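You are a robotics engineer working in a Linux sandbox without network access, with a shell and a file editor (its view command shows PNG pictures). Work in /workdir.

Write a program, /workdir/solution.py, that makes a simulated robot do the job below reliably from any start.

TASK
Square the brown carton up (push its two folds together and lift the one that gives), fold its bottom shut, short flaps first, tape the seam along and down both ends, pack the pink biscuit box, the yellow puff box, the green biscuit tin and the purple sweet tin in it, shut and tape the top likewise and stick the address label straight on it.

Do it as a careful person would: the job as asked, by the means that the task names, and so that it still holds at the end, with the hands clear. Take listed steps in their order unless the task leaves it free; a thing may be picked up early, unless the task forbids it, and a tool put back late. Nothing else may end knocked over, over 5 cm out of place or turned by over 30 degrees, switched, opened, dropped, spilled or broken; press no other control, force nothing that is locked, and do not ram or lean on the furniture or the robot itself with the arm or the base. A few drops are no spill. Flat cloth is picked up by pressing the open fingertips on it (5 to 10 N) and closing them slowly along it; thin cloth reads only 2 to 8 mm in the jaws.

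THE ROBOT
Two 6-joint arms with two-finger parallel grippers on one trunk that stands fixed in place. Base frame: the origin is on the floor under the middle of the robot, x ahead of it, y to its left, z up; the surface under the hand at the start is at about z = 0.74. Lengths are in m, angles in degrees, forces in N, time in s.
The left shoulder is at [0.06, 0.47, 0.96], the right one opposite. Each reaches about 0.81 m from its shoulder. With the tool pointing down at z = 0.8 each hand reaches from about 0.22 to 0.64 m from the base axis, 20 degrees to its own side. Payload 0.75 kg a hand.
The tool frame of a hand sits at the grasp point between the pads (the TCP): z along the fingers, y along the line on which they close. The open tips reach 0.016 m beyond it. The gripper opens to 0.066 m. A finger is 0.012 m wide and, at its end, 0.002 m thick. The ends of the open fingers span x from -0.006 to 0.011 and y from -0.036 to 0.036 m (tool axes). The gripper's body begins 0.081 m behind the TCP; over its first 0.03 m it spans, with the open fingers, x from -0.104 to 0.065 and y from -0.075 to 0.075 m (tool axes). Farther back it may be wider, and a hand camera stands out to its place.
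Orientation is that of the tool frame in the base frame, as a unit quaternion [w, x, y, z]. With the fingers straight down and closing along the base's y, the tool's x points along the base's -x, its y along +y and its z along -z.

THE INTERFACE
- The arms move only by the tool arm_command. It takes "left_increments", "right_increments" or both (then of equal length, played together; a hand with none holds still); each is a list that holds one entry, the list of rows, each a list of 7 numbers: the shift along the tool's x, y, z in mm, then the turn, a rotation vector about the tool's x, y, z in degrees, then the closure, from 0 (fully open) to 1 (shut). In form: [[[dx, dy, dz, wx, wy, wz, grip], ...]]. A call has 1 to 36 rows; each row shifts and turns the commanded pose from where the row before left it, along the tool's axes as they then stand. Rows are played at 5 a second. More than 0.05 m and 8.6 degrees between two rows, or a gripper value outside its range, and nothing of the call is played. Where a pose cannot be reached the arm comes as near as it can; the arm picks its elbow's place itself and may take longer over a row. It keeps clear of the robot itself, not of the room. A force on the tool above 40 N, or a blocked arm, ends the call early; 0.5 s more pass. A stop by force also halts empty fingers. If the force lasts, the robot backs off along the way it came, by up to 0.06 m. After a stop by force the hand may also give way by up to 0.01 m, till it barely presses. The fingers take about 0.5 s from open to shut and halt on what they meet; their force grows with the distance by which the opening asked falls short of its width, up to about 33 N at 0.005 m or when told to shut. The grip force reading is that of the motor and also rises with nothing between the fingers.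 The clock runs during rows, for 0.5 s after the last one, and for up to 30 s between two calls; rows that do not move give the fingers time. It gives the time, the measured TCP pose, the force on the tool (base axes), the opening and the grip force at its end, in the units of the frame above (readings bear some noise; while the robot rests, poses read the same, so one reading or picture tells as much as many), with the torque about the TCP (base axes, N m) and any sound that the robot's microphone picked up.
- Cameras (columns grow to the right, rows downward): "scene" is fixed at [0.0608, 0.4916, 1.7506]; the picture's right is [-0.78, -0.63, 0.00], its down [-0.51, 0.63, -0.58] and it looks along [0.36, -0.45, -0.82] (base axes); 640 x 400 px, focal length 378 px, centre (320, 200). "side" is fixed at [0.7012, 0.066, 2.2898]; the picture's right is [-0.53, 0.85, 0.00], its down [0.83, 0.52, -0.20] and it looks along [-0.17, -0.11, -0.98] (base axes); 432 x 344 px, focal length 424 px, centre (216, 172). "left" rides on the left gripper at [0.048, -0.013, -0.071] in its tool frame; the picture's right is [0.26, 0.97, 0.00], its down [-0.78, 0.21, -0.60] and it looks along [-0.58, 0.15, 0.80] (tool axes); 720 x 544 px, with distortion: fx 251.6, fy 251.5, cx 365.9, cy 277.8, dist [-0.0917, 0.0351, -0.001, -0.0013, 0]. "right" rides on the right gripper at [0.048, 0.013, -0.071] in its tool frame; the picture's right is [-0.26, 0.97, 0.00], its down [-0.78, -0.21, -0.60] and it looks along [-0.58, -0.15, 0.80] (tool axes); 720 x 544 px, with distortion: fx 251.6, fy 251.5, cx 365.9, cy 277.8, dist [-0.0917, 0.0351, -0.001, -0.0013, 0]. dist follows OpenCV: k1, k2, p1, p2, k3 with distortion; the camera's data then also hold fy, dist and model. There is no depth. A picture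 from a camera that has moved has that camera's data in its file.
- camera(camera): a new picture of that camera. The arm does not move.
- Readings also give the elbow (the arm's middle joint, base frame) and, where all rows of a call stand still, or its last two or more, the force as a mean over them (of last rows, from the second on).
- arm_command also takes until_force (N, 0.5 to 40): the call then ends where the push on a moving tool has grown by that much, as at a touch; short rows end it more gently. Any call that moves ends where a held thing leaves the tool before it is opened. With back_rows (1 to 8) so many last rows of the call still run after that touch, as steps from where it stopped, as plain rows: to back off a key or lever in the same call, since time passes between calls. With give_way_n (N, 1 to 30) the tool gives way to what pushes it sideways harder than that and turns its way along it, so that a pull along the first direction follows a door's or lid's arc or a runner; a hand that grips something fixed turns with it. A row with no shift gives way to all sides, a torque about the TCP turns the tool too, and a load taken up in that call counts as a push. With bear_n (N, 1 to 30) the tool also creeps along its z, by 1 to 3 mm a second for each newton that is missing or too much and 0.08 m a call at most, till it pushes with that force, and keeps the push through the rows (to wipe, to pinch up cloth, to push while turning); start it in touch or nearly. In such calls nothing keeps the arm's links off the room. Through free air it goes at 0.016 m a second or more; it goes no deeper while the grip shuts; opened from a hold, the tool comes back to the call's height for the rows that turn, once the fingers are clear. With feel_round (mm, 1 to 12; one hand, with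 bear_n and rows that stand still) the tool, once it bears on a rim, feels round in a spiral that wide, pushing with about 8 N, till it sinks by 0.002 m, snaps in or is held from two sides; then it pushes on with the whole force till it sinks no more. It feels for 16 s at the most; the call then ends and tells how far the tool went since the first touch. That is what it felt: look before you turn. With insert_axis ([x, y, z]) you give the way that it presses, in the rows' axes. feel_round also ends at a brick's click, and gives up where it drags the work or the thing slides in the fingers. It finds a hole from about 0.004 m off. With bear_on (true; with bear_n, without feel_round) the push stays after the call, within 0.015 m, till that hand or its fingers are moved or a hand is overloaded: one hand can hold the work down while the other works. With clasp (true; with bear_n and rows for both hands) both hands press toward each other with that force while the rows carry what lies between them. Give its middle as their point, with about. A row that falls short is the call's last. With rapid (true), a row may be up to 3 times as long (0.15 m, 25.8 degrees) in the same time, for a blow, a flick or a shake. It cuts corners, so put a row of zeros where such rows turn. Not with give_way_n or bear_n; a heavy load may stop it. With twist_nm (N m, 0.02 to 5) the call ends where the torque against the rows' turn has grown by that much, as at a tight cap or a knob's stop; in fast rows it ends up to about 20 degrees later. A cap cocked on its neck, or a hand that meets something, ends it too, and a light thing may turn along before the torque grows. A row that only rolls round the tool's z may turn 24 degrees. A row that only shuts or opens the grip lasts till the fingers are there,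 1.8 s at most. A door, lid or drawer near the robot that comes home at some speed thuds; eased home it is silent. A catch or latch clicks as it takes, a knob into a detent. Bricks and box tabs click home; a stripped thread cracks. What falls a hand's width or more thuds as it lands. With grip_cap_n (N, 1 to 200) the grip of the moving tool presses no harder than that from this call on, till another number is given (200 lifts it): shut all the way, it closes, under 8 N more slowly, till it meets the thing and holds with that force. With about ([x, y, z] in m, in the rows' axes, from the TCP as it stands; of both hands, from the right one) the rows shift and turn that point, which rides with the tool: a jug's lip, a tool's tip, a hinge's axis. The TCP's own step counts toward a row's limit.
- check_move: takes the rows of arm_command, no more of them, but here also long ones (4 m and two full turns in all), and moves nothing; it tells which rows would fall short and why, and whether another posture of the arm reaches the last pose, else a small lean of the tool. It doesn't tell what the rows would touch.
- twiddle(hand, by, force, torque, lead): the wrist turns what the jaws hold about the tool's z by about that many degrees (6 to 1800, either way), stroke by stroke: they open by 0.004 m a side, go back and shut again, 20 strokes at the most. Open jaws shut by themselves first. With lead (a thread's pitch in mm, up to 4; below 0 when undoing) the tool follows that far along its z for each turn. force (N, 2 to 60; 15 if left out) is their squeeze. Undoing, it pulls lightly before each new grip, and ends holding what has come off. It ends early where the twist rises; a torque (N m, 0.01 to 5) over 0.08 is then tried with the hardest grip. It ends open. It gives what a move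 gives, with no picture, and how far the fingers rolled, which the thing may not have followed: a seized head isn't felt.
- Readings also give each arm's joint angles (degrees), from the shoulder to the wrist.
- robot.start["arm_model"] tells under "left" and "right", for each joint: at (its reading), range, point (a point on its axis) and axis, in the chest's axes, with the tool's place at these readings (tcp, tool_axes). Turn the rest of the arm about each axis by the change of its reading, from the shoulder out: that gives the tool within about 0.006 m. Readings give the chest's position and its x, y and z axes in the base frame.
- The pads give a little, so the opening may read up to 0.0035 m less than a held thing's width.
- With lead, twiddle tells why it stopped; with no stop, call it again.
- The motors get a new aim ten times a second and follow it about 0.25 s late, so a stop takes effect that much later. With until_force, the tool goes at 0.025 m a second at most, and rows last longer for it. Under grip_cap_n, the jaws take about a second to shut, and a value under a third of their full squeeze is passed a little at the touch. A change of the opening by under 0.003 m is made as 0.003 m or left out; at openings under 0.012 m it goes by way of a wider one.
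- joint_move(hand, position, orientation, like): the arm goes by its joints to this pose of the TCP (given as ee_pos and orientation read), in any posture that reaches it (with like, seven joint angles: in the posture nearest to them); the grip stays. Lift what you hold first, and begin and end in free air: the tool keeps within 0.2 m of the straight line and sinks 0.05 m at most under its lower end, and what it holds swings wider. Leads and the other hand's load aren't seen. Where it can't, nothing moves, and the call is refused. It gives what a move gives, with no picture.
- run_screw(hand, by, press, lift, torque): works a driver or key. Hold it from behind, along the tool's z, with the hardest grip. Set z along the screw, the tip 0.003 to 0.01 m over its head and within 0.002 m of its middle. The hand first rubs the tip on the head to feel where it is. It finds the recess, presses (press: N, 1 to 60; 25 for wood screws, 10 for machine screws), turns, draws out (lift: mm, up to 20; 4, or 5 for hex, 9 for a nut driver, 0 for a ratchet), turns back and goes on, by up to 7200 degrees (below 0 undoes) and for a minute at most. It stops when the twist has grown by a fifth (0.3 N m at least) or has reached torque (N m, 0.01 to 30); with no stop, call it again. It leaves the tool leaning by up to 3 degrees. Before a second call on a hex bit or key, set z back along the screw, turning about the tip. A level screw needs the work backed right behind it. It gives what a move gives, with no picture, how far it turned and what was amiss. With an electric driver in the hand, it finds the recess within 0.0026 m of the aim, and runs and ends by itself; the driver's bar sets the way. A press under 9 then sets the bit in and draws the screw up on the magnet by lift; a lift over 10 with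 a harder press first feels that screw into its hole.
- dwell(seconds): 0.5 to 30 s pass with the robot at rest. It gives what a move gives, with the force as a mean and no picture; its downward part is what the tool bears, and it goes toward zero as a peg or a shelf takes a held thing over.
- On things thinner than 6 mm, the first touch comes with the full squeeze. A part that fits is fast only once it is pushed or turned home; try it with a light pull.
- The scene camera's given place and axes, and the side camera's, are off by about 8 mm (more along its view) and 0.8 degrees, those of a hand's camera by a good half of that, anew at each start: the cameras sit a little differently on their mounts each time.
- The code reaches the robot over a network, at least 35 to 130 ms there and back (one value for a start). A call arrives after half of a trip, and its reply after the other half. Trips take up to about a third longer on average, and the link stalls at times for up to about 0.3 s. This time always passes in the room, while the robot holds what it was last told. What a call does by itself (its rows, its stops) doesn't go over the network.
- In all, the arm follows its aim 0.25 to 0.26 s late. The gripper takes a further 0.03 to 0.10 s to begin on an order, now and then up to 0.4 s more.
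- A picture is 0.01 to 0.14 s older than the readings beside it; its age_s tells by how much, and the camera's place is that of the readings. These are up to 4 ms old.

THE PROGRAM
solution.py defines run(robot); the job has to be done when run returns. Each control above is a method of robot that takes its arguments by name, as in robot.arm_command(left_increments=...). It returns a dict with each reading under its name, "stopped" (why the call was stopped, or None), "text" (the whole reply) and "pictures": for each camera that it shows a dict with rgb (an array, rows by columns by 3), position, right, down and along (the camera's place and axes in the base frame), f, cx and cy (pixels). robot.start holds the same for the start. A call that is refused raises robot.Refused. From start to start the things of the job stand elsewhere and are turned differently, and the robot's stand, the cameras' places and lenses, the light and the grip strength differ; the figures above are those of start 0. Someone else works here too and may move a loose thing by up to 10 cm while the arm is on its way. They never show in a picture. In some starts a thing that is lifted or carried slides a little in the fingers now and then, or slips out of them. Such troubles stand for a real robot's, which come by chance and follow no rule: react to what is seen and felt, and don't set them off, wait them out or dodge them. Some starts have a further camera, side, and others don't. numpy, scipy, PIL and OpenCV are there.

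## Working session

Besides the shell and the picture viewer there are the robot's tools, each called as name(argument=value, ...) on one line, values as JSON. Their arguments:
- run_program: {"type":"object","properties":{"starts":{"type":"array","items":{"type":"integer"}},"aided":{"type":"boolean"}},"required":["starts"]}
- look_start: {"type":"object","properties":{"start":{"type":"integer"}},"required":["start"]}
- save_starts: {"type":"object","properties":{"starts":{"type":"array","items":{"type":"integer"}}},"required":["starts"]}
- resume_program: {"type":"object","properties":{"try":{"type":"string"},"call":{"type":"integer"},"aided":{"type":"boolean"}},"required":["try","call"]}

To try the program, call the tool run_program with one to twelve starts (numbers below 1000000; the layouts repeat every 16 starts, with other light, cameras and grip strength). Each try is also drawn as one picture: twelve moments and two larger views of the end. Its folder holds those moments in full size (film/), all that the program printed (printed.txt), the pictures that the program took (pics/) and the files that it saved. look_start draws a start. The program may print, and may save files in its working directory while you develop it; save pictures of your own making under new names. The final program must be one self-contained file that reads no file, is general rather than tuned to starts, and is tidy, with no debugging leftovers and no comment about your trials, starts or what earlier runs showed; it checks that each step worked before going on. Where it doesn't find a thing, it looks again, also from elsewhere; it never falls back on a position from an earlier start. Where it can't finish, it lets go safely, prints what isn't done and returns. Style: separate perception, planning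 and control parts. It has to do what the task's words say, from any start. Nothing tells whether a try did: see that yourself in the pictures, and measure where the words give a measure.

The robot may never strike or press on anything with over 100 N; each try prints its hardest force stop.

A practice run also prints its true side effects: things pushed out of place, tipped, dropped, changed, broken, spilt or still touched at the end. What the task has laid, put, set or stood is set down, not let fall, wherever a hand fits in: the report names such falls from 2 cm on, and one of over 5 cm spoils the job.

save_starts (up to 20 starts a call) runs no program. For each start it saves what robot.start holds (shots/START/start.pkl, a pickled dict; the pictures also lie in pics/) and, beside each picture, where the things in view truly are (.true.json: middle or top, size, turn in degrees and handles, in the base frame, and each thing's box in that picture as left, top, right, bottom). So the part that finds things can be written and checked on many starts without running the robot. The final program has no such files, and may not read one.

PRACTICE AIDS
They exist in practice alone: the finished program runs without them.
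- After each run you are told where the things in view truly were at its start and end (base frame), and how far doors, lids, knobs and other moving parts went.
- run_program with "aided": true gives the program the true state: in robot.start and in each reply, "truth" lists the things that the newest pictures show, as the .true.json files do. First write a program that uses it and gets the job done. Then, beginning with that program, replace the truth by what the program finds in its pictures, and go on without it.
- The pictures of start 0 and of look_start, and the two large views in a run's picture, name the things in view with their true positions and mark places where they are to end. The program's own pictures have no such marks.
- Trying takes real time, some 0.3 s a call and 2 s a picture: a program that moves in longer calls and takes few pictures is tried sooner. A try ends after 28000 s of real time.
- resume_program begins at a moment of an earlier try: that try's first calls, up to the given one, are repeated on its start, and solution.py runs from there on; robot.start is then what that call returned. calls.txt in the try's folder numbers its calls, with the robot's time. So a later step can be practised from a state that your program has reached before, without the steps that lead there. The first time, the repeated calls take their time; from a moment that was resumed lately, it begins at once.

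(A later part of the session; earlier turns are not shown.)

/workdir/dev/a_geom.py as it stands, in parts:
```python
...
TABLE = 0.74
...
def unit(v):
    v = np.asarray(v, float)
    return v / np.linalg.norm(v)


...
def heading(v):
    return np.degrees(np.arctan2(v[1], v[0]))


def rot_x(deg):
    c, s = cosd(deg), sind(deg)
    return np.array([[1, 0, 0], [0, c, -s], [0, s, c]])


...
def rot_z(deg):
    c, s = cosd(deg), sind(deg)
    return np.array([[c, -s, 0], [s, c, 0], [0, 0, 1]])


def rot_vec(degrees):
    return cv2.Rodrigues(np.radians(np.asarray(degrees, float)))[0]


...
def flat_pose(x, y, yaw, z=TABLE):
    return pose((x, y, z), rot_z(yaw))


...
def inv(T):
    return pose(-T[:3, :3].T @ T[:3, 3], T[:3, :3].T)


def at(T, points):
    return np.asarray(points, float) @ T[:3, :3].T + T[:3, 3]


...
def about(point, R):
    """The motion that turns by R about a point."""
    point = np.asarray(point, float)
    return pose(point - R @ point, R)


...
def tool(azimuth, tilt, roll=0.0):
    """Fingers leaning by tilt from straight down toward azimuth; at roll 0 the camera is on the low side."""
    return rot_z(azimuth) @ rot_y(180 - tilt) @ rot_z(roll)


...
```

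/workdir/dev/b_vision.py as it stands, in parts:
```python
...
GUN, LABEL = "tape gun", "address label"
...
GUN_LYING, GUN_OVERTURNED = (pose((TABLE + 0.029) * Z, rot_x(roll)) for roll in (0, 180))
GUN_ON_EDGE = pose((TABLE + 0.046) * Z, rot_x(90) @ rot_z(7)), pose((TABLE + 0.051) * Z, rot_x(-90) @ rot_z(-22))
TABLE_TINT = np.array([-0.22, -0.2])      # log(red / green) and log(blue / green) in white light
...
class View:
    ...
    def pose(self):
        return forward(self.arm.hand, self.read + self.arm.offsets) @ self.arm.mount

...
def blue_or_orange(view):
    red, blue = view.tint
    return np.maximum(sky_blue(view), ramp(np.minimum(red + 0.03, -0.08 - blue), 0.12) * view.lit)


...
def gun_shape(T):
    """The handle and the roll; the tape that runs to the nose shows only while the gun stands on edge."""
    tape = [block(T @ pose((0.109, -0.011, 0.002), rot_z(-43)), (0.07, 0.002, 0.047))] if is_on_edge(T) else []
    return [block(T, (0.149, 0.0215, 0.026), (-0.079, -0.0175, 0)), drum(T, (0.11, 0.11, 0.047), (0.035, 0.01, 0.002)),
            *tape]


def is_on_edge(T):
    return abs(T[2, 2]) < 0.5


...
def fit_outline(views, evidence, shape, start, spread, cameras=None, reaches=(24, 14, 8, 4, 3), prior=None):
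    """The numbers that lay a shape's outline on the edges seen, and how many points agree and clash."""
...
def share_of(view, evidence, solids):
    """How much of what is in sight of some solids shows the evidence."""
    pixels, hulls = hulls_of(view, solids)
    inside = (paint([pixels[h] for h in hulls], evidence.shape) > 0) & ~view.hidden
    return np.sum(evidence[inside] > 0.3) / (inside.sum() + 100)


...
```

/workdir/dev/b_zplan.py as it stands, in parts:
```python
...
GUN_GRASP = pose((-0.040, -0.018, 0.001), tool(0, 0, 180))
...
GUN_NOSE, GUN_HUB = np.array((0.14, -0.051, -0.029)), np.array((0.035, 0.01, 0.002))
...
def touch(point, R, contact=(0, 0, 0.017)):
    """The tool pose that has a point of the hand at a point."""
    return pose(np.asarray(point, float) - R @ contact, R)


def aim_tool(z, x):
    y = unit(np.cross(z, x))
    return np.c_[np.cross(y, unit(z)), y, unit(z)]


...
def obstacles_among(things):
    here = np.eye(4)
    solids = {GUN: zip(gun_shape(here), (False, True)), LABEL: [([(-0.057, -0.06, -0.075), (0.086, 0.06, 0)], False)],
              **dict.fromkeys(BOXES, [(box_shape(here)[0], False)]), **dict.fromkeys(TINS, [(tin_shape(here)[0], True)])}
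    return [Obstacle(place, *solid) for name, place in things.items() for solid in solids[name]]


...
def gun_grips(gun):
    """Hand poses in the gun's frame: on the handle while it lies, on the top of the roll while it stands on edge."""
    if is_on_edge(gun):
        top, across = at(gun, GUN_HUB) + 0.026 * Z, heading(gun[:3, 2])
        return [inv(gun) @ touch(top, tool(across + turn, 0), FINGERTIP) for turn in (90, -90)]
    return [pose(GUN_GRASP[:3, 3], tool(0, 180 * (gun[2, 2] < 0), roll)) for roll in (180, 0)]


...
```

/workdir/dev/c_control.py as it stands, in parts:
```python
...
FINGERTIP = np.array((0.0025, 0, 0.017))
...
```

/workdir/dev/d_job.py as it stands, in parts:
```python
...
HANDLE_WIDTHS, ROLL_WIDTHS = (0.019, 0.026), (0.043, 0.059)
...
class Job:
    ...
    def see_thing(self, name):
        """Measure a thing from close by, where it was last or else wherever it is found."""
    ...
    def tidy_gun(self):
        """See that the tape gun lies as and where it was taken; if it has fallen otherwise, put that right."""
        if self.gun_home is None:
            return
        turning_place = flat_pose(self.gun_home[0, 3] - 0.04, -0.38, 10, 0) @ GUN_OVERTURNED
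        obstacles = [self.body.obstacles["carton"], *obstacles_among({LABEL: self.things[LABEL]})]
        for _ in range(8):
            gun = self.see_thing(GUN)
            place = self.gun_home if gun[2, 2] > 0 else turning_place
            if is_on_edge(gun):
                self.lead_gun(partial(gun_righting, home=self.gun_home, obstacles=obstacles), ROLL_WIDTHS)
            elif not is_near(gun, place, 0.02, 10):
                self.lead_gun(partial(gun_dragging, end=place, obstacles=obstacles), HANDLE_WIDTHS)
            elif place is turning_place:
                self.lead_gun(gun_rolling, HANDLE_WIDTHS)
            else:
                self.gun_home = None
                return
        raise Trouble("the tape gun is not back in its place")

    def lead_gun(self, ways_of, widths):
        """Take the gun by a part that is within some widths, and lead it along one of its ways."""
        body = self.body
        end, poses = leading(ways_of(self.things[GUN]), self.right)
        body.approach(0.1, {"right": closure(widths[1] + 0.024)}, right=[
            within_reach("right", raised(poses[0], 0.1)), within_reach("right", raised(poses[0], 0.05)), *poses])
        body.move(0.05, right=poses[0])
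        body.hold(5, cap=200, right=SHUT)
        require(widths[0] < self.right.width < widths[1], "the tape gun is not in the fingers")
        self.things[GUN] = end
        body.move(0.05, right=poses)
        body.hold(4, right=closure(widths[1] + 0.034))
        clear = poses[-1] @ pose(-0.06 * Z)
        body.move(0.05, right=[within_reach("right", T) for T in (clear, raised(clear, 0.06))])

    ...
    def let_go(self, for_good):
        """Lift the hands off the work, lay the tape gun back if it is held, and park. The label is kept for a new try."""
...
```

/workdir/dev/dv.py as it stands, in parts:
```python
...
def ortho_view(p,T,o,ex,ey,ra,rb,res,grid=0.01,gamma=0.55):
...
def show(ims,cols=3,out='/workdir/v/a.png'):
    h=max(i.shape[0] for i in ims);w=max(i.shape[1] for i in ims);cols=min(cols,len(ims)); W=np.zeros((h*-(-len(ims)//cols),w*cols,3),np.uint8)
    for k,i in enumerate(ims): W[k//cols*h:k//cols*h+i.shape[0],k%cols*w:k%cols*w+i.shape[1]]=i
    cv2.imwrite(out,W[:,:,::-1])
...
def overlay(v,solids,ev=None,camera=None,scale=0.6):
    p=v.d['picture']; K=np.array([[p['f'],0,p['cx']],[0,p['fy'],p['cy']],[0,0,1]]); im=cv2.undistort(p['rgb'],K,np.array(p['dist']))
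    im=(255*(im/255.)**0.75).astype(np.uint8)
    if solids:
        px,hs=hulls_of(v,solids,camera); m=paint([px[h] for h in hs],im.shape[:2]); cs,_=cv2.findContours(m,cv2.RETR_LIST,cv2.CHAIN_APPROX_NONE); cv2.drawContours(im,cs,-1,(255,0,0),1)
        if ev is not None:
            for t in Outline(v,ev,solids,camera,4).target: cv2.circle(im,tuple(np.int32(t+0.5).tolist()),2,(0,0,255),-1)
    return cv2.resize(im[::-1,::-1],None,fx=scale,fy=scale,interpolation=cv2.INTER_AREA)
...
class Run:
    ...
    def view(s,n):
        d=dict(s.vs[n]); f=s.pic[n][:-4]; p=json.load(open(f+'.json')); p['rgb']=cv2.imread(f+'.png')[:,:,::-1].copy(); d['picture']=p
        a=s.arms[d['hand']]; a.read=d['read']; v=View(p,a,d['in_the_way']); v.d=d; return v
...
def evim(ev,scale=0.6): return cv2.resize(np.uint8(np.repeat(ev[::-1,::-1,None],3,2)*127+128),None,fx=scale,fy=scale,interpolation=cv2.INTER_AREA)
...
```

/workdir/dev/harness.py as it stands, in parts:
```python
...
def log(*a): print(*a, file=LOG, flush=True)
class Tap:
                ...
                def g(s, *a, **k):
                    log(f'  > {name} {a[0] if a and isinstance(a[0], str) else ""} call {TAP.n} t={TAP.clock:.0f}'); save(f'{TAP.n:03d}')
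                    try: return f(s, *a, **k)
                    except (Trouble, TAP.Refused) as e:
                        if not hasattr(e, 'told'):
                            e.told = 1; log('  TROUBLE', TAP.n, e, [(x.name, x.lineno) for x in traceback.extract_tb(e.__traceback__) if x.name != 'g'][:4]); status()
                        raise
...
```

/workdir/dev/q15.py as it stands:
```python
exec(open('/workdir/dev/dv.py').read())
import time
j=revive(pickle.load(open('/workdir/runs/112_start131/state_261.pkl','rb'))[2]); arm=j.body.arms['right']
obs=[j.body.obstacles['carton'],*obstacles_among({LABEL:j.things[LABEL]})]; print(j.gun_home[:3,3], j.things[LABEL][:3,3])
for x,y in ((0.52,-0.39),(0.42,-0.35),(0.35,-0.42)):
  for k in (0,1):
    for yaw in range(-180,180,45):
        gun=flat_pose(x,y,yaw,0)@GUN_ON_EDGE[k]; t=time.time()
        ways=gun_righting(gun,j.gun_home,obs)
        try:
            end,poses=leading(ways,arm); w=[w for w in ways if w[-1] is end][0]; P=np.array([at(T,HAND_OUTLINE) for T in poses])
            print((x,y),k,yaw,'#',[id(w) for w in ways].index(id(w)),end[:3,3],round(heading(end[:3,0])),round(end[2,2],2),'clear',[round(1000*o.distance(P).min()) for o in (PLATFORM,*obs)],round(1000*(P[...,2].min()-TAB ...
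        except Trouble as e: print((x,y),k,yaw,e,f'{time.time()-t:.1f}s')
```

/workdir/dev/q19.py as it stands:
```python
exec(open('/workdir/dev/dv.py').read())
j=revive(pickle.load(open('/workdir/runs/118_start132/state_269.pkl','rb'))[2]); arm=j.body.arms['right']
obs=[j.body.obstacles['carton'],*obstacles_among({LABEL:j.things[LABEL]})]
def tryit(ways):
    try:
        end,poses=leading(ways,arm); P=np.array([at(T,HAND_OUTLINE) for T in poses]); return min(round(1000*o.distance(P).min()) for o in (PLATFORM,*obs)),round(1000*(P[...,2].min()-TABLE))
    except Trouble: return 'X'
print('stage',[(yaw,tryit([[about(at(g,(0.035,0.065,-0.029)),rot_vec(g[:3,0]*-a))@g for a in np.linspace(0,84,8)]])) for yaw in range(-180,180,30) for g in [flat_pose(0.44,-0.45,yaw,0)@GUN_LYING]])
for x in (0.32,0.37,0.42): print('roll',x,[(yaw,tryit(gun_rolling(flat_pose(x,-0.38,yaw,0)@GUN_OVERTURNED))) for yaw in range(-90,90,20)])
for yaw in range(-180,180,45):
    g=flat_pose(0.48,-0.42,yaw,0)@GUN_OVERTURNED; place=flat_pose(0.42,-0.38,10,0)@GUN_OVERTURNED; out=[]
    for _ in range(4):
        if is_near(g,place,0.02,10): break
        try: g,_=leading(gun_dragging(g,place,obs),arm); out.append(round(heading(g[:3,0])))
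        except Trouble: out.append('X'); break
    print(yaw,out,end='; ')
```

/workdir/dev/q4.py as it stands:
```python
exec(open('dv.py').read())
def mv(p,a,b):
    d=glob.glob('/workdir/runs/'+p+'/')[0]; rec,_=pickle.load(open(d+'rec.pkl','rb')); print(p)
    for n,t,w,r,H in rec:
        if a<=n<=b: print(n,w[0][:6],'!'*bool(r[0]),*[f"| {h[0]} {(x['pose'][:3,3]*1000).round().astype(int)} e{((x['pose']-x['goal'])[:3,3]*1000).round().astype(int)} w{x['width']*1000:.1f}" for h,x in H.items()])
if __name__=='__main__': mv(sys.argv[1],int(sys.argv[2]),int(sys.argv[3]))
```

resume_program(try="118_start132", call=269, aided=true)

```text
start 132: the program ran to its end; ended at 488 s after 64 calls; force stops 2, the hardest at 57 N; side effects: none; picture: runs/119_start132/film.png
truly, at the start (base frame, m): brown carton middle [0.497, 0.041, 0.742], turned -128.0 degrees; pink biscuit box middle [0.5, 0.385, 0.766], turned 125.0 degrees; brown carton inside top [0.463, 0.067, 0.818], turned -128.0 degrees; yellow puff box middle [0.422, 0.329, 0.766], turned 125.0 degrees; green biscuit tin middle [0.438, 0.473, 0.766], turned 125.0 degrees; purple sweet tin middle [0.359, 0.417, 0.766], turned 125.0 degrees; address label middle [0.663, -0.33, 0.815], turned -89.0 degrees; order board middle [0.435, 0.394, 0.744], turned 125.0 degrees; brown carton back bottom flap middle [0.337, -0.025, 0.751], turned to 0.0 degrees (shut 90.0, open 0.0); brown carton back wall middle [0.405, -0.078, 0.751], turned to 178.0 degrees (shut 90.0, open 0.0); brown carton back top flap middle [0.473, -0.13, 0.751], turned to 0.0 degrees (shut 90.0, open 0.0); brown carton front bottom flap middle [0.428, 0.094, 0.742], turned to 0.0 degrees (shut 90.0, open 0.0);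 brown carton left bottom flap middle [0.453, 0.119, 0.748], turned to 0.0 degrees (shut 90.0, open 0.0); brown carton left wall middle [0.518, 0.069, 0.748], turned to 2.0 degrees (shut 90.0, open 0.0); brown carton front top flap middle [0.565, -0.012, 0.742], turned to 0.0 degrees (shut 90.0, open 0.0); brown carton left top flap middle [0.583, 0.018, 0.748], turned to 0.0 degrees (shut 90.0, open 0.0)
truly, at the end (base frame, m): brown carton middle [0.362, -0.105, 0.864], turned -32.0 degrees; pink biscuit box middle [0.5, 0.385, 0.766], turned 125.0 degrees; brown carton inside top [0.403, -0.04, 0.906], turned -32.0 degrees; yellow puff box middle [0.422, 0.329, 0.766], turned 125.0 degrees; green biscuit tin middle [0.438, 0.473, 0.766], turned 125.0 degrees; purple sweet tin middle [0.359, 0.417, 0.766], turned 125.0 degrees; address label middle [0.663, -0.33, 0.815], turned -89.0 degrees; blue tape gun middle [0.422, -0.383, 0.767], turned 18.0 degrees; order board middle [0.435, 0.394, 0.744], turned 125.0 degrees; brown carton front bottom flap middle [0.378, -0.08, 0.937], turned to 50.3 degrees (shut 90.0, open 0.0); brown carton right bottom flap middle [0.469, -0.079, 0.905], turned to 94.8 degrees (shut 90.0, open 0.0); brown carton right wall middle [0.5, -0.1, 0.864], turned to 87.4 degrees (shut 90.0, open 0.0); brown carton front top flap middle [0.362, -0.104, 0.778], turned to 1.0 degrees (shut 90.0, open 0.0); brown carton right top flap middle [0.5, -0.1, 0.782], turned to 0.0 degrees (shut 90.0, open 0.0); brown carton back bottom flap middle [0.433, -0.003, 0.937], turned to 49.8 degrees (shut 90.0, open 0.0); brown carton back wall middle [0.448, 0.022, 0.864], turned to 92.6 degrees (shut 90.0, open 0.0)
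truly, parts that move: brown carton back bottom flap turns from 90 (shut) to 0 (open) degrees: 0 at the start, 0 to 49.8 on the way, 49.8 at the end; brown carton back wall turns from 90 (shut) to 0 (open) degrees: 178 at the start, 92.6 to 178 on the way, 92.6 at the end; brown carton back top flap turns from 90 (shut) to 0 (open) degrees: 0 at the start, 0 to 0.8 on the way, 0.8 at the end; brown carton front bottom flap turns from 90 (shut) to 0 (open) degrees: 0 at the start, 0 to 50.3 on the way, 50.3 at the end; brown carton left bottom flap turns from 90 (shut) to 0 (open) degrees: 0 at the start, 0 to 93 on the way, 93 at the end; brown carton left wall turns from 90 (shut) to 0 (open) degrees: 2 at the start, 2 to 87.4 on the way, 87.4 at the end; brown carton front top flap turns from 90 (shut) to 0 (open) degrees: 0 at the start, 0 to 1 on the way, 1 at the end; brown carton left top flap turns from 90 (shut) to 0 (open) degrees: 0 at the start, 0 to 0 on the way, 0 at the end
```

```bash
cd /workdir/dev; grep -v "snap\|heard: rip\|> let_go\|> park\| l p \| r p \|dropped \[\|take_gun  \|tidy_gun  " /workdir/runs/119_start132/log.txt | cut -c1-130 | uniq -f2 | head -40
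```

```text
    thing 272 tape gun (array([ 0.421, -0.448,  0.769]), -39, [0, 1]) true [0.421, -0.447, 0.769] yaw -39.0 tilt 0
  > lead_gun  call 272 t=387
    thing 282 tape gun (array([ 0.44 , -0.462,  0.769]), 25, [0, 1]) true [0.44, -0.462, 0.769] yaw 25.0 tilt 0
  > lead_gun  call 282 t=406
    thing 292 tape gun (array([ 0.328, -0.339,  0.791]), -25, [-1, 0]) true [0.318, -0.337, 0.808] yaw -20.0 tilt 90
  > lead_gun  call 292 t=428
NOW TIDY
    thing 302 tape gun (array([ 0.41 , -0.391,  0.769]), 18, [0, -1]) true [0.408, -0.391, 0.767] yaw 18.0 tilt 175
  > lead_gun  call 302 t=450
      ! 305 455.3 stopped in row 5 (right hand): the force on the tool passed its limit at 55 N (the readings are from after the s
  TROUBLE 305 stopped in row 5 (right hand): the force on the tool passed its limit at 55 N (the readings are from after the stop)
    thing 319 tape gun (array([ 0.422, -0.385,  0.769]), 17, [0, -1]) true [0.419, -0.385, 0.767] yaw 18.0 tilt 176
  > lead_gun  call 319 t=470
      ! 322 475.1 stopped in row 4 (right hand): the force on the tool passed its limit at 57 N (the readings are from after the s
  TROUBLE 322 stopped in row 4 (right hand): the force on the tool passed its limit at 57 N (the readings are from after the stop)
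end 333 487.9 mid [ 0.405 -0.041  0.864] yaw 58.0 tilt 90 bbf=50 btf~1 bw=93 fbf=50 ftf=1 lbf~93 ltf~0 lw~87 rbf=95 rtf=0 rw=87 
```

```bash
cd /workdir/dev; python3 q4.py 119_start132 303 305 | cut -c1-200; rm -f /workdir/v/a.png; python3 - <<'E'
exec(open('/workdir/dev/dv.py').read())
r=Run('119_start132'); v=r.view(302); T=flat_pose(0.41,-0.391,18,0)@GUN_OVERTURNED
show([ortho_view(v.d['picture'],v.camera,at(T,(0,0,-0.027)),T[:3,0],T[:3,1],(-0.17,0.17),(-0.08,0.08),0.0004,0.02)])
E
```

```text
119_start132
303 lead_g  | r [ 366 -388  868] e[ 0 -1  0] w50.1
304 lead_g  | r [ 367 -386  818] e[1 0 0] w50.1
305 lead_g ! | r [ 380 -385  810] e[0 0 0] w50.1Traceback (most recent call last):
  File "<stdin>", line 3, in <module>
AttributeError: 'View' object has no attribute 'camera'
```

View /workdir/v/a.png

```text
The path /workdir/v/a.png does not exist. Please provide a valid path.
```

```bash
cd /workdir/dev; sed -n '/^class View/,/^def /p' b_vision.py | head -50; python3 - <<'E'
exec(open('/workdir/dev/dv.py').read())
r=Run('119_start132'); v=r.view(302); T=flat_pose(0.41,-0.391,18,0)@GUN_OVERTURNED; a=r.arms['right']
show([ortho_view(v.d['picture'],a.pose@a.mount,at(T,(0,0,-0.027)),T[:3,0],T[:3,1],(-0.17,0.17),(-0.08,0.08),0.0004,0.02)])
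E
```

```text
class View:
    """A hand camera's picture, freed of distortion, with the joint readings that place it."""

    def __init__(self, picture, arm, in_the_way=()):
        self.arm, self.read, self.in_the_way = arm, arm.read.copy(), in_the_way
        self.focal = np.array([picture["f"], picture["fy"]])
        self.centre = np.array([picture["cx"], picture["cy"]])
        lens = np.c_[np.r_[np.diag(self.focal), [[0, 0]]], np.r_[self.centre, 1]]
        rgb = cv2.undistort(np.ascontiguousarray(picture["rgb"]), lens, np.asarray(picture["dist"], float))
        rgb = cv2.GaussianBlur(rgb.astype(np.float32), (0, 0), 0.8) + 6
        self.light = rgb.mean(axis=2)
        self.raw_tint = np.log(rgb[..., ::2] / rgb[..., 1:2])

    @property
    def pose(self):
        return forward(self.arm.hand, self.read + self.arm.offsets) @ self.arm.mount

    @property
    def tint(self):
        unclipped = np.clip((258 - self.light[..., None]) / 25, 0, 1)
        return np.moveaxis(self.raw_tint - unclipped * self.arm.cast.astype(np.float32), 2, 0)

    @property
    def hidden(self):
        ahead = [solid[at(inv(self.pose), solid)[:, 2] > 0.04] for solid in self.in_the_way]
        hulls = [cv2.convexHull(np.float32(self.project(solid)))[:, 0] for solid in ahead if len(solid)]
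        return (paint(hulls, self.light.shape) > 0) | self.arm.blind

    @property
    def lit(self):
        return np.clip((self.light - 24) / 22, 0, 1) * ~self.hidden

    def project(self, points, camera=None):
        camera = self.pose if camera is None else camera
        local = (points - camera[:3, 3]) @ camera[:3, :3]
        return self.centre + self.focal * local[..., :2] / np.maximum(local[..., 2:], 0.02)

    def at_height(self, pixel, z):
        ray = self.pose[:3, :3] @ np.r_[(pixel - self.centre) / self.focal, 1]
        return self.pose[:3, 3] + ray * (z - self.pose[2, 3]) / min(ray[2], -0.05)


def sample(image, pixels):
```

View /workdir/v/a.png

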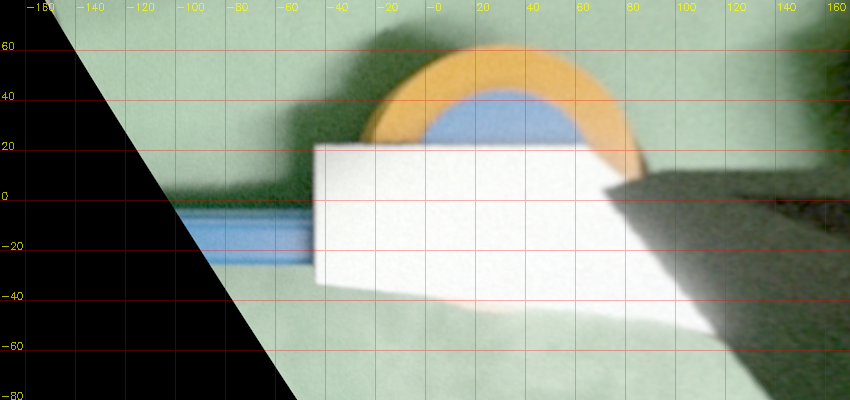

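```bash
cd /workdir/dev; python3 - <<'E'
s=open('b_zplan.py').read()
s=s.replace('''    return [pose(GUN_GRASP[:3, 3], tool(0, 180 * (gun[2, 2] < 0), roll)) for roll in (180, 0)]''','''    if gun[2, 2] < 0:       # the side plate is on top, and covers the handle's root
        return [pose(GUN_GRASP[:3, 3] - 0.03 * X, tool(0, 180, roll)) for roll in (180, 0)]
    return [pose(GUN_GRASP[:3, 3], tool(0, 0, roll)) for roll in (180, 0)]''')
open('b_zplan.py','w').write(s)
E
python3 q19.py | tail -4; cat > x10.py <<'E'
RESUME="/workdir/runs/119_start132/state_302.pkl"
def EXPERIMENT(job):
    for _ in range(2):
        try: return job.tidy_gun()
        except Trouble: job.let_go(False)
E
./mk x10.py
```

```text
roll 0.32 [(-90, (-62, 11)), (-70, (-82, 11)), (-50, 'X'), (-30, (-55, 11)), (-10, (-30, 11)), (10, (-7, 11)), (30, (-6, 11)), (50, (4, 11)), (70, 'X')]
roll 0.37 [(-90, (-32, 11)), (-70, (-36, 11)), (-50, (-34, 11)), (-30, (-32, 11)), (-10, (20, 11)), (10, (40, 11)), (30, (44, 11)), (50, (43, 11)), (70, 'X')]
roll 0.42 [(-90, (-32, 11)), (-70, (-32, 11)), (-50, (-32, 11)), (-30, (-3, 11)), (-10, (70, 11)), (10, (90, 11)), (30, (94, 11)), (50, 'X'), (70, 'X')]
-180 [10]; -135 [10]; -90 [10]; -45 [10]; 0 [10]; 45 [10]; 90 [10]; 135 [10]; 
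```

resume_program(try="119_start132", call=302, aided=true)

```text
start 132: the program ran to its end; ended at 530 s after 66 calls; force stops 0; side effects: post gun on the floor; picture: runs/120_start132/film.png
truly, at the start (base frame, m): brown carton middle [0.497, 0.041, 0.742], turned -128.0 degrees; pink biscuit box middle [0.5, 0.385, 0.766], turned 125.0 degrees; brown carton inside top [0.463, 0.067, 0.818], turned -128.0 degrees; yellow puff box middle [0.422, 0.329, 0.766], turned 125.0 degrees; green biscuit tin middle [0.438, 0.473, 0.766], turned 125.0 degrees; purple sweet tin middle [0.359, 0.417, 0.766], turned 125.0 degrees; address label middle [0.663, -0.33, 0.815], turned -89.0 degrees; order board middle [0.435, 0.394, 0.744], turned 125.0 degrees; brown carton back bottom flap middle [0.337, -0.025, 0.751], turned to 0.0 degrees (shut 90.0, open 0.0); brown carton back wall middle [0.405, -0.078, 0.751], turned to 178.0 degrees (shut 90.0, open 0.0); brown carton back top flap middle [0.473, -0.13, 0.751], turned to 0.0 degrees (shut 90.0, open 0.0); brown carton front bottom flap middle [0.428, 0.094, 0.742], turned to 0.0 degrees (shut 90.0, open 0.0); brown carton left bottom flap middle [0.453, 0.119, 0.748], turned to 0.0 degrees (shut 90.0, open 0.0); brown carton left wall middle [0.518, 0.069, 0.748], turned to 2.0 degrees (shut 90.0, open 0.0); brown carton front top flap middle [0.565, -0.012, 0.742], turned to 0.0 degrees (shut 90.0, open 0.0); brown carton left top flap middle [0.583, 0.018, 0.748], turned to 0.0 degrees (shut 90.0, open 0.0)
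truly, at the end (base frame, m): brown carton middle [0.362, -0.105, 0.864], turned -32.0 degrees; pink biscuit box middle [0.5, 0.385, 0.766], turned 125.0 degrees; brown carton inside top [0.403, -0.04, 0.906], turned -32.0 degrees; yellow puff box middle [0.422, 0.329, 0.766], turned 125.0 degrees; green biscuit tin middle [0.438, 0.473, 0.766], turned 125.0 degrees; purple sweet tin middle [0.359, 0.417, 0.766], turned 125.0 degrees; address label middle [0.663, -0.33, 0.815], turned -89.0 degrees; order board middle [0.435, 0.394, 0.744], turned 125.0 degrees; brown carton front bottom flap middle [0.378, -0.08, 0.937], turned to 50.3 degrees (shut 90.0, open 0.0); brown carton right bottom flap middle [0.469, -0.079, 0.905], turned to 94.8 degrees (shut 90.0, open 0.0); brown carton right wall middle [0.5, -0.1, 0.864], turned to 87.4 degrees (shut 90.0, open 0.0); brown carton front top flap middle [0.362, -0.104, 0.778], turned to 1.0 degrees (shut 90.0, open 0.0); brown carton right top flap middle [0.5, -0.1, 0.782], turned to 0.0 degrees (shut 90.0, open 0.0); brown carton back bottom flap middle [0.433, -0.003, 0.937], turned to 49.8 degrees (shut 90.0, open 0.0); brown carton back wall middle [0.448, 0.022, 0.864], turned to 92.6 degrees (shut 90.0, open 0.0); brown carton left bottom flap middle [0.342, -0.004, 0.906], turned to 93.0 degrees (shut 90.0, open 0.0)
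truly, parts that move: brown carton back bottom flap turns from 90 (shut) to 0 (open) degrees: 0 at the start, 0 to 49.8 on the way, 49.8 at the end; brown carton back wall turns from 90 (shut) to 0 (open) degrees: 178 at the start, 92.6 to 178 on the way, 92.6 at the end; brown carton back top flap turns from 90 (shut) to 0 (open) degrees: 0 at the start, 0 to 0.8 on the way, 0.8 at the end; brown carton front bottom flap turns from 90 (shut) to 0 (open) degrees: 0 at the start, 0 to 50.3 on the way, 50.3 at the end; brown carton left bottom flap turns from 90 (shut) to 0 (open) degrees: 0 at the start, 0 to 93 on the way, 93 at the end; brown carton left wall turns from 90 (shut) to 0 (open) degrees: 2 at the start, 2 to 87.4 on the way, 87.4 at the end; brown carton front top flap turns from 90 (shut) to 0 (open) degrees: 0 at the start, 0 to 1 on the way, 1 at the end; brown carton left top flap turns from 90 (shut) to 0 (open) degrees: 0 at the start, 0 to 0 on the way, 0 at the end
```

```bash
cd /workdir/dev; grep -v "snap\|heard: rip\|> let_go\|> park\| l p \| r p \|dropped \[\|take_gun  \|tidy_gun  " /workdir/runs/120_start132/log.txt | cut -c1-130 | uniq -f2 | head -40
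```

```text
    thing 305 tape gun None true [0.408, -0.391, 0.767] yaw 18.0 tilt 175
  TROUBLE 326 the tape gun is not seen [('tidy_gun', 1709), ('see_thing', 1448)]
    thing 338 tape gun None true [0.408, -0.391, 0.767] yaw 18.0 tilt 175
  TROUBLE 359 the tape gun is not seen [('tidy_gun', 1709), ('see_thing', 1448)]
end 368 529.8 mid [ 0.405 -0.041  0.864] yaw 58.0 tilt 90 bbf=50 btf~1 bw=93 fbf=50 ftf=1 lbf=93 ltf~0 lw~87 rbf=95 rtf=0 rw=87 
```

```bash
cd /workdir/dev; sed -i 's/clear = poses\[-1\] @ pose(-0.06 \* Z)/clear = poses[-1] @ pose(-0.1 * Z)/; s/for T in (clear, raised(clear, 0.06))\])/for T in (clear, raised(clear, 0.04))])/; s/turning_place = flat_pose(self.gun_home\[0, 3\] - 0.04, -0.38, 10, 0)/turning_place = flat_pose(self.gun_home[0, 3] \/ 2 + 0.19, -0.35, 10, 0)/' d_job.py; cat > x10.py <<'E'
RESUME="/workdir/runs/118_start132/state_269.pkl"
FILM=("lead_gun",); FILM_FROM=300
def EXPERIMENT(job):
    gun = job.see_thing(GUN)
    obstacles = [job.body.obstacles["carton"], *obstacles_among({LABEL: job.things[LABEL]})]
    job.lead_gun(partial(gun_dragging, end=flat_pose(0.48, -0.47, 20, 0) @ GUN_LYING, obstacles=obstacles), HANDLE_WIDTHS)
    gun = job.see_thing(GUN)
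    job.lead_gun(lambda g: [[about(at(g, (0.035, 0.065, -0.029)), rot_vec(g[:3, 0] * -a)) @ g for a in np.linspace(0, 84, 8)]], HANDLE_WIDTHS)
    gun = job.see_thing(GUN)
    if is_on_edge(gun):
        job.things[GUN] = gun @ about(GUN_HUB, rot_x(180))
        job.lead_gun(partial(gun_righting, home=job.gun_home, obstacles=obstacles), ROLL_WIDTHS)
    log('NOW TIDY')
    for _ in range(2):
        try: return job.tidy_gun()
        except Trouble: job.let_go(False)
E
./mk x10.py
```

```text
(no output)
```

resume_program(try="118_start132", call=269, aided=true)

```text
start 132: the program ran to its end; ended at 454 s after 44 calls; force stops 0; side effects: none; picture: runs/121_start132/film.png
truly, at the start (base frame, m): brown carton middle [0.497, 0.041, 0.742], turned -128.0 degrees; pink biscuit box middle [0.5, 0.385, 0.766], turned 125.0 degrees; brown carton inside top [0.463, 0.067, 0.818], turned -128.0 degrees; yellow puff box middle [0.422, 0.329, 0.766], turned 125.0 degrees; green biscuit tin middle [0.438, 0.473, 0.766], turned 125.0 degrees; purple sweet tin middle [0.359, 0.417, 0.766], turned 125.0 degrees; address label middle [0.663, -0.33, 0.815], turned -89.0 degrees; order board middle [0.435, 0.394, 0.744], turned 125.0 degrees; brown carton back bottom flap middle [0.337, -0.025, 0.751], turned to 0.0 degrees (shut 90.0, open 0.0); brown carton back wall middle [0.405, -0.078, 0.751], turned to 178.0 degrees (shut 90.0, open 0.0); brown carton back top flap middle [0.473, -0.13, 0.751], turned to 0.0 degrees (shut 90.0, open 0.0); brown carton front bottom flap middle [0.428, 0.094, 0.742], turned to 0.0 degrees (shut 90.0, open 0.0); brown carton left bottom flap middle [0.453, 0.119, 0.748], turned to 0.0 degrees (shut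 90.0, open 0.0); brown carton left wall middle [0.518, 0.069, 0.748], turned to 2.0 degrees (shut 90.0, open 0.0); brown carton front top flap middle [0.565, -0.012, 0.742], turned to 0.0 degrees (shut 90.0, open 0.0); brown carton left top flap middle [0.583, 0.018, 0.748], turned to 0.0 degrees (shut 90.0, open 0.0)
truly, at the end (base frame, m): brown carton middle [0.362, -0.105, 0.864], turned -32.0 degrees; pink biscuit box middle [0.5, 0.385, 0.766], turned 125.0 degrees; brown carton inside top [0.403, -0.039, 0.906], turned -32.0 degrees; yellow puff box middle [0.422, 0.329, 0.766], turned 125.0 degrees; green biscuit tin middle [0.438, 0.473, 0.766], turned 125.0 degrees; purple sweet tin middle [0.359, 0.417, 0.766], turned 125.0 degrees; address label middle [0.663, -0.33, 0.815], turned -89.0 degrees; blue tape gun middle [0.429, -0.367, 0.827], turned 31.0 degrees; order board middle [0.435, 0.394, 0.744], turned 125.0 degrees; label feeder middle [0.689, -0.329, 0.777], turned -89.0 degrees; brown carton right wall middle [0.501, -0.1, 0.864], turned to 87.4 degrees (shut 90.0, open 0.0); brown carton right bottom flap middle [0.469, -0.079, 0.905], turned to 94.8 degrees (shut 90.0, open 0.0); brown carton front bottom flap middle [0.378, -0.08, 0.937], turned to 50.3 degrees (shut 90.0, open 0.0); brown carton back bottom flap middle [0.433, -0.002, 0.937], turned to 49.8 degrees (shut 90.0, open 0.0); brown carton back wall middle [0.449, 0.022, 0.864], turned to 92.6 degrees (shut 90.0, open 0.0); brown carton left bottom flap middle [0.342, -0.004, 0.906], turned to 93.0 degrees (shut 90.0, open 0.0)
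truly, parts that move: brown carton back bottom flap turns from 90 (shut) to 0 (open) degrees: 0 at the start, 0 to 49.8 on the way, 49.8 at the end; brown carton back wall turns from 90 (shut) to 0 (open) degrees: 178 at the start, 92.6 to 178 on the way, 92.6 at the end; brown carton back top flap turns from 90 (shut) to 0 (open) degrees: 0 at the start, 0 to 0.8 on the way, 0.8 at the end; brown carton front bottom flap turns from 90 (shut) to 0 (open) degrees: 0 at the start, 0 to 50.3 on the way, 50.3 at the end; brown carton left bottom flap turns from 90 (shut) to 0 (open) degrees: 0 at the start, 0 to 93 on the way, 93 at the end; brown carton left wall turns from 90 (shut) to 0 (open) degrees: 2 at the start, 2 to 87.4 on the way, 87.4 at the end; brown carton front top flap turns from 90 (shut) to 0 (open) degrees: 0 at the start, 0 to 1 on the way, 1 at the end; brown carton left top flap turns from 90 (shut) to 0 (open) degrees: 0 at the start, 0 to 0 on the way, 0 at the end
EXC
```

```bash
cd /workdir/dev; grep -v "snap\|heard: rip\|> let_go\|> park\| l p \| r p \|dropped \[\|take_gun  \|tidy_gun  " /workdir/runs/121_start132/log.txt | cut -c1-130 | uniq -f2 | head -40
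```

```text
    thing 272 tape gun (array([ 0.421, -0.449,  0.769]), -39, [0, 1]) true [0.421, -0.447, 0.769] yaw -39.0 tilt 0
  > lead_gun  call 272 t=387
    thing 282 tape gun (array([ 0.479, -0.471,  0.769]), 20, [0, 1]) true [0.479, -0.471, 0.769] yaw 20.0 tilt 0
  > lead_gun  call 282 t=405
    thing 292 tape gun None true [0.429, -0.367, 0.827] yaw 31.0 tilt 90
Traceback (most recent call last):
  File "solution.py", line 2140, in run
    if EXPERIMENT: EXPERIMENT(JOB)
                   ~~~~~~~~~~^^^^^
  File "solution.py", line 2165, in EXPERIMENT
    gun = job.see_thing(GUN)
  File "solution.py", line 1448, in see_thing
    raise Trouble(f"the {name} is not seen")
<run_path>.Trouble: the tape gun is not seen

end 313 453.8 mid [ 0.406 -0.041  0.864] yaw 58.0 tilt 90 bbf=50 btf~1 bw=93 fbf=50 ftf~1 lbf=93 ltf~0 lw~87 rbf=95 rtf~0 rw=87 
```

```bash
cd /workdir/dev; python3 - <<'E'
s=open('b_vision.py').read()
s=s.replace('''GUN_ON_EDGE = pose((TABLE + 0.046) * Z, rot_x(90) @ rot_z(7)), pose((TABLE + 0.051) * Z, rot_x(-90) @ rot_z(-22))''','''GUN_ON_EDGE = [pose((TABLE + height) * Z, rot_x(roll) @ rot_z(pitch))
               for height, roll, pitch in ((0.046, 90, 7), (0.05, -90, -22), (0.087, -90, 51))]''')
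open('b_vision.py','w').write(s)
s=open('b_zplan.py').read()
s=s.replace('''        top, across = at(gun, GUN_HUB) + 0.026 * Z, heading(gun[:3, 2])
        return [inv(gun) @ touch(top, tool(across + turn, 0), FINGERTIP) for turn in (90, -90)]
''','''        downs = [unit(-np.sign(gun[2, 1]) * Y - plumb * gun[2, :3]) for plumb in (0.7, 0)]
        return [touch(GUN_HUB - 0.026 * down, aim_tool(down, x), FINGERTIP) for down in downs for x in (X, -X)]
''')
s=s.replace("on the top of the roll while it stands on edge","on the roll while it stands on edge")
open('b_zplan.py','w').write(s)
E
cat q13.py; python3 q13.py 121_start132 117_start131 116_start132 2>&1 | cut -c1-150 | head -70 | awk 'NR%2==1'; sed -i 's/for k in (0,1):/for k in (2,1):/; s/((0.52,-0.39),(0.42,-0.35),(0.35,-0.42))/((0.52,-0.39),(0.42,-0.37))/' q15.py; python3 q15.py | cut -c1-100
```

```text
exec(open('dv.py').read())
import time
bad=0;N=0;t0=time.time()
for r in sys.argv[1:]:
  R=Run(r)
  for l in open(R.d+'log.txt'):
    if 'thing' in l and 'tape gun' in l:
        n=int(l.split()[1]); t=R.vs[n]['truth'].get('blue tape gun'); T=find_thing(R.view(n),GUN); N+=1
        if t is None: continue
        if T is None or t['tilt']>5 or T[2,2]<0.5 or np.linalg.norm(T[:2,3]-t['centre'][:2])>0.012: print(r[-3:],n,None if T is None else (T[:3,3],round(heading(T[:3,0])),T[2,1:3].round()),t['centre'],t['yaw'],t['tilt'])
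print(N,(time.time()-t0)/N)
132 292 None [0.429, -0.367, 0.827] 31.0 90
132 298 None [0.429, -0.367, 0.827] 31.0 90
132 304 (array([ 0.425, -0.369,  0.827]), 33, array([-1.,  0.])) [0.429, -0.367, 0.827] 31.0 90
132 310 None [0.429, -0.367, 0.827] 31.0 90
131 265 (array([ 0.405, -0.342,  0.786]), -60, array([1., 0.])) [0.396, -0.345, 0.786] -61.0 90
131 312 None [0.513, -0.425, 0.827] 118.0 90
131 318 None [0.513, -0.425, 0.827] 118.0 90
131 324 None [0.513, -0.425, 0.827] 118.0 90
131 330 None [0.513, -0.425, 0.827] 118.0 90
131 342 None [0.513, -0.425, 0.827] 118.0 90
131 348 None [0.513, -0.425, 0.827] 118.0 90
131 354 None [0.513, -0.425, 0.827] 118.0 90
131 360 None [0.513, -0.425, 0.827] 118.0 90
131 363 None [0.513, -0.425, 0.827] 118.0 90
132 351 None [0.516, -0.474, 0.786] -7.0 90
132 399 (array([ 0.663, -0.486,  0.79 ]), 156, array([-1.,  0.])) [0.662, -0.486, 0.789] 157.0 90
[ 0.467 -0.4    0.769] [ 0.674 -0.416  0.815]
(0.52, -0.39) 2 -180 # 2 [ 0.407 -0.44   0.815] -15 0.82 clear [131, 146, 44] 27 0.2s
(0.52, -0.39) 2 -135 # 0 [ 0.433 -0.526  0.815] 15 0.82 clear [166, 199, 66] 41 0.1s
(0.52, -0.39) 2 -90 # 0 [ 0.433 -0.526  0.815] 15 0.82 clear [166, 208, 54] 41 0.1s
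(0.52, -0.39) 2 -45 # 0 [ 0.363 -0.346  0.815] -45 0.82 clear [41, 191, 39] 41 0.1s
(0.52, -0.39) 2 0 # 0 [ 0.502 -0.394  0.815] -165 0.82 clear [101, 23, 52] 41 0.1s
(0.52, -0.39) 2 45 # 0 [ 0.528 -0.43   0.815] 165 0.82 clear [157, 101, 26] 41 0.1s
(0.52, -0.39) 2 90 # 0 [ 0.421 -0.405  0.815] -75 0.82 clear [34, 18, 69] 27 0.1s
(0.52, -0.39) 2 135 # 0 [ 0.407 -0.44   0.815] -15 0.82 clear [126, 62, 44] 27 0.1s
(0.52, -0.39) 1 -180 # 10 [ 0.382 -0.356  0.794] -78 0.82 clear [18, 38, 57] 42 0.5s
(0.52, -0.39) 1 -135 # 0 [ 0.451 -0.464  0.794] -18 0.82 clear [211, 150, 78] 43 0.1s
(0.52, -0.39) 1 -90 # 0 [ 0.451 -0.464  0.794] -18 0.82 clear [211, 155, 58] 43 0.1s
(0.52, -0.39) 1 -45 # 0 [ 0.451 -0.464  0.794] -18 0.82 clear [211, 152, 52] 43 0.1s
(0.52, -0.39) 1 0 # 0 [ 0.451 -0.464  0.794] -18 0.82 clear [211, 145, 65] 43 0.1s
(0.52, -0.39) 1 45 # 0 [ 0.451 -0.464  0.794] -18 0.82 clear [211, 137, 54] 43 0.1s
(0.52, -0.39) 1 90 # 0 [ 0.451 -0.464  0.794] -18 0.82 clear [211, 109, 69] 43 0.1s
(0.52, -0.39) 1 135 # 0 [ 0.451 -0.464  0.794] -18 0.82 clear [211, 114, 87] 43 0.1s
(0.42, -0.37) 2 -180 # 1 [ 0.407 -0.44   0.815] -15 0.82 clear [76, 173, 44] 27 0.2s
(0.42, -0.37) 2 -135 # 0 [ 0.433 -0.526  0.815] 15 0.82 clear [113, 182, 66] 41 0.1s
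(0.42, -0.37) 2 -90 # 0 [ 0.433 -0.526  0.815] 15 0.82 clear [162, 185, 66] 41 0.1s
(0.42, -0.37) 2 -45 # 0 [ 0.433 -0.526  0.815] 15 0.82 clear [166, 179, 66] 41 0.1s
(0.42, -0.37) 2 0 # 0 [ 0.528 -0.43   0.815] 165 0.82 clear [154, 44, 31] 41 0.1s
(0.42, -0.37) 2 45 # 0 [ 0.528 -0.43   0.815] 165 0.82 clear [157, 63, 26] 41 0.1s
(0.42, -0.37) 2 90 # 0 [ 0.421 -0.355  0.815] -75 0.82 clear [34, 7, 104] 27 0.2s
(0.42, -0.37) 2 135 # 0 [ 0.421 -0.355  0.815] -75 0.82 clear [34, 84, 104] 27 0.2s
(0.42, -0.37) 1 -180 # 12 [ 0.483 -0.475  0.794] 12 0.82 clear [174, 125, 79] 43 0.5s
(0.42, -0.37) 1 -135 # 0 [ 0.451 -0.464  0.794] -18 0.82 clear [167, 147, 129] 43 0.1s
(0.42, -0.37) 1 -90 # 0 [ 0.451 -0.464  0.794] -18 0.82 clear [169, 148, 129] 43 0.1s
(0.42, -0.37) 1 -45 # 0 [ 0.451 -0.464  0.794] -18 0.82 clear [175, 125, 129] 43 0.1s
(0.42, -0.37) 1 0 # 0 [ 0.451 -0.464  0.794] -18 0.82 clear [185, 120, 129] 43 0.1s
(0.42, -0.37) 1 45 # 0 [ 0.451 -0.464  0.794] -18 0.82 clear [172, 106, 129] 43 0.1s
(0.42, -0.37) 1 90 # 0 [ 0.451 -0.464  0.794] -18 0.82 clear [165, 86, 129] 43 0.1s
(0.42, -0.37) 1 135 # 0 [ 0.451 -0.464  0.794] -18 0.82 clear [165, 102, 129] 43 0.1s
```

```bash
cd /workdir/dev; rm -f /workdir/v/a.png; cat > q20.py <<'E'
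exec(open('/workdir/dev/dv.py').read())
ims=[];evs=[]
for r,n,k in (('121_start132',292,2),('121_start132',295,2),('117_start131',309,2),('116_start132',348,0)):
    R=Run(r); v=R.view(n); t=R.vs[n]['truth']['blue tape gun']; off=(0.009,0.005) if '131' in r else (0,0)
    def shape(x): return gun_shape(flat_pose(*x,0)@GUN_ON_EDGE[k])
    ev=blue_or_orange(v); x,ag,cl=fit_outline([v],[ev],shape,(*(np.array(t['centre'][:2])+off),t['yaw']),(0.01,0.01,8),reaches=(20,12,8,4,3))
    print(r,n,x,t['centre'],t['yaw'],ag,cl,[round(share_of(v,ev,[s]),2) for s in shape(x)])
    ims.append(overlay(v,shape(x),ev,scale=1)[60:400,190:530]); evs.append(evim(ev,1)[60:400,190:530])
show(ims+evs,4)
E
python3 q20.py; sed -n '/^def fits_well/,/^def /p;/^def blue_or_orange/,/^def /p;/^def sky_blue/,/^def /p;/^def blobs/,/^def /p' b_vision.py
```

```text
121_start132 292 [ 0.43  -0.367 31.781] [0.429, -0.367, 0.827] 31.0 52 37 [np.float64(0.98), np.float64(0.95), np.float64(0.96)]
121_start132 295 [ 0.424 -0.368 33.686] [0.429, -0.367, 0.827] 31.0 35 20 [np.float64(0.87), np.float64(0.72), np.float64(0.7)]
117_start131 309 [  0.516  -0.414 117.892] [0.513, -0.425, 0.827] 118.0 52 47 [np.float64(0.78), np.float64(0.84), np.float64(0.93)]
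116_start132 348 [ 0.516 -0.475 -8.338] [0.516, -0.474, 0.786] -7.0 60 33 [np.float64(0.9), np.float64(0.89), np.float64(0.81)]
def sky_blue(view):
    red, blue = view.tint
    return ramp(np.minimum(blue - 0.1, -0.2 - red), 0.12) * view.lit


def blue_or_orange(view):
def blue_or_orange(view):
    red, blue = view.tint
    return np.maximum(sky_blue(view), ramp(np.minimum(red + 0.03, -0.08 - blue), 0.12) * view.lit)


def white(view):
def blobs(view, evidence, z, count=3):
    """Where the largest patches of evidence lie on the table, if they are at a height z."""
    mask = cv2.morphologyEx(np.uint8(evidence > 0.3), cv2.MORPH_OPEN, np.ones((3, 3)))
    _, _, stats, centres = cv2.connectedComponentsWithStats(cv2.morphologyEx(mask, cv2.MORPH_CLOSE, np.ones((7, 7))))
    places = [view.at_height(centres[k], z)[:2] for k in 1 + np.argsort(-stats[1:, 4]) if stats[k, 4] > 60]
    return [p for p in places if np.all((p > WORK_AREA[0]) & (p < WORK_AREA[1]))][:count]


def fits_well(agree, clash, least=40):
def fits_well(agree, clash, least=40):
    return agree >= least and clash <= 0.35 * agree


def calibrate(views):
```

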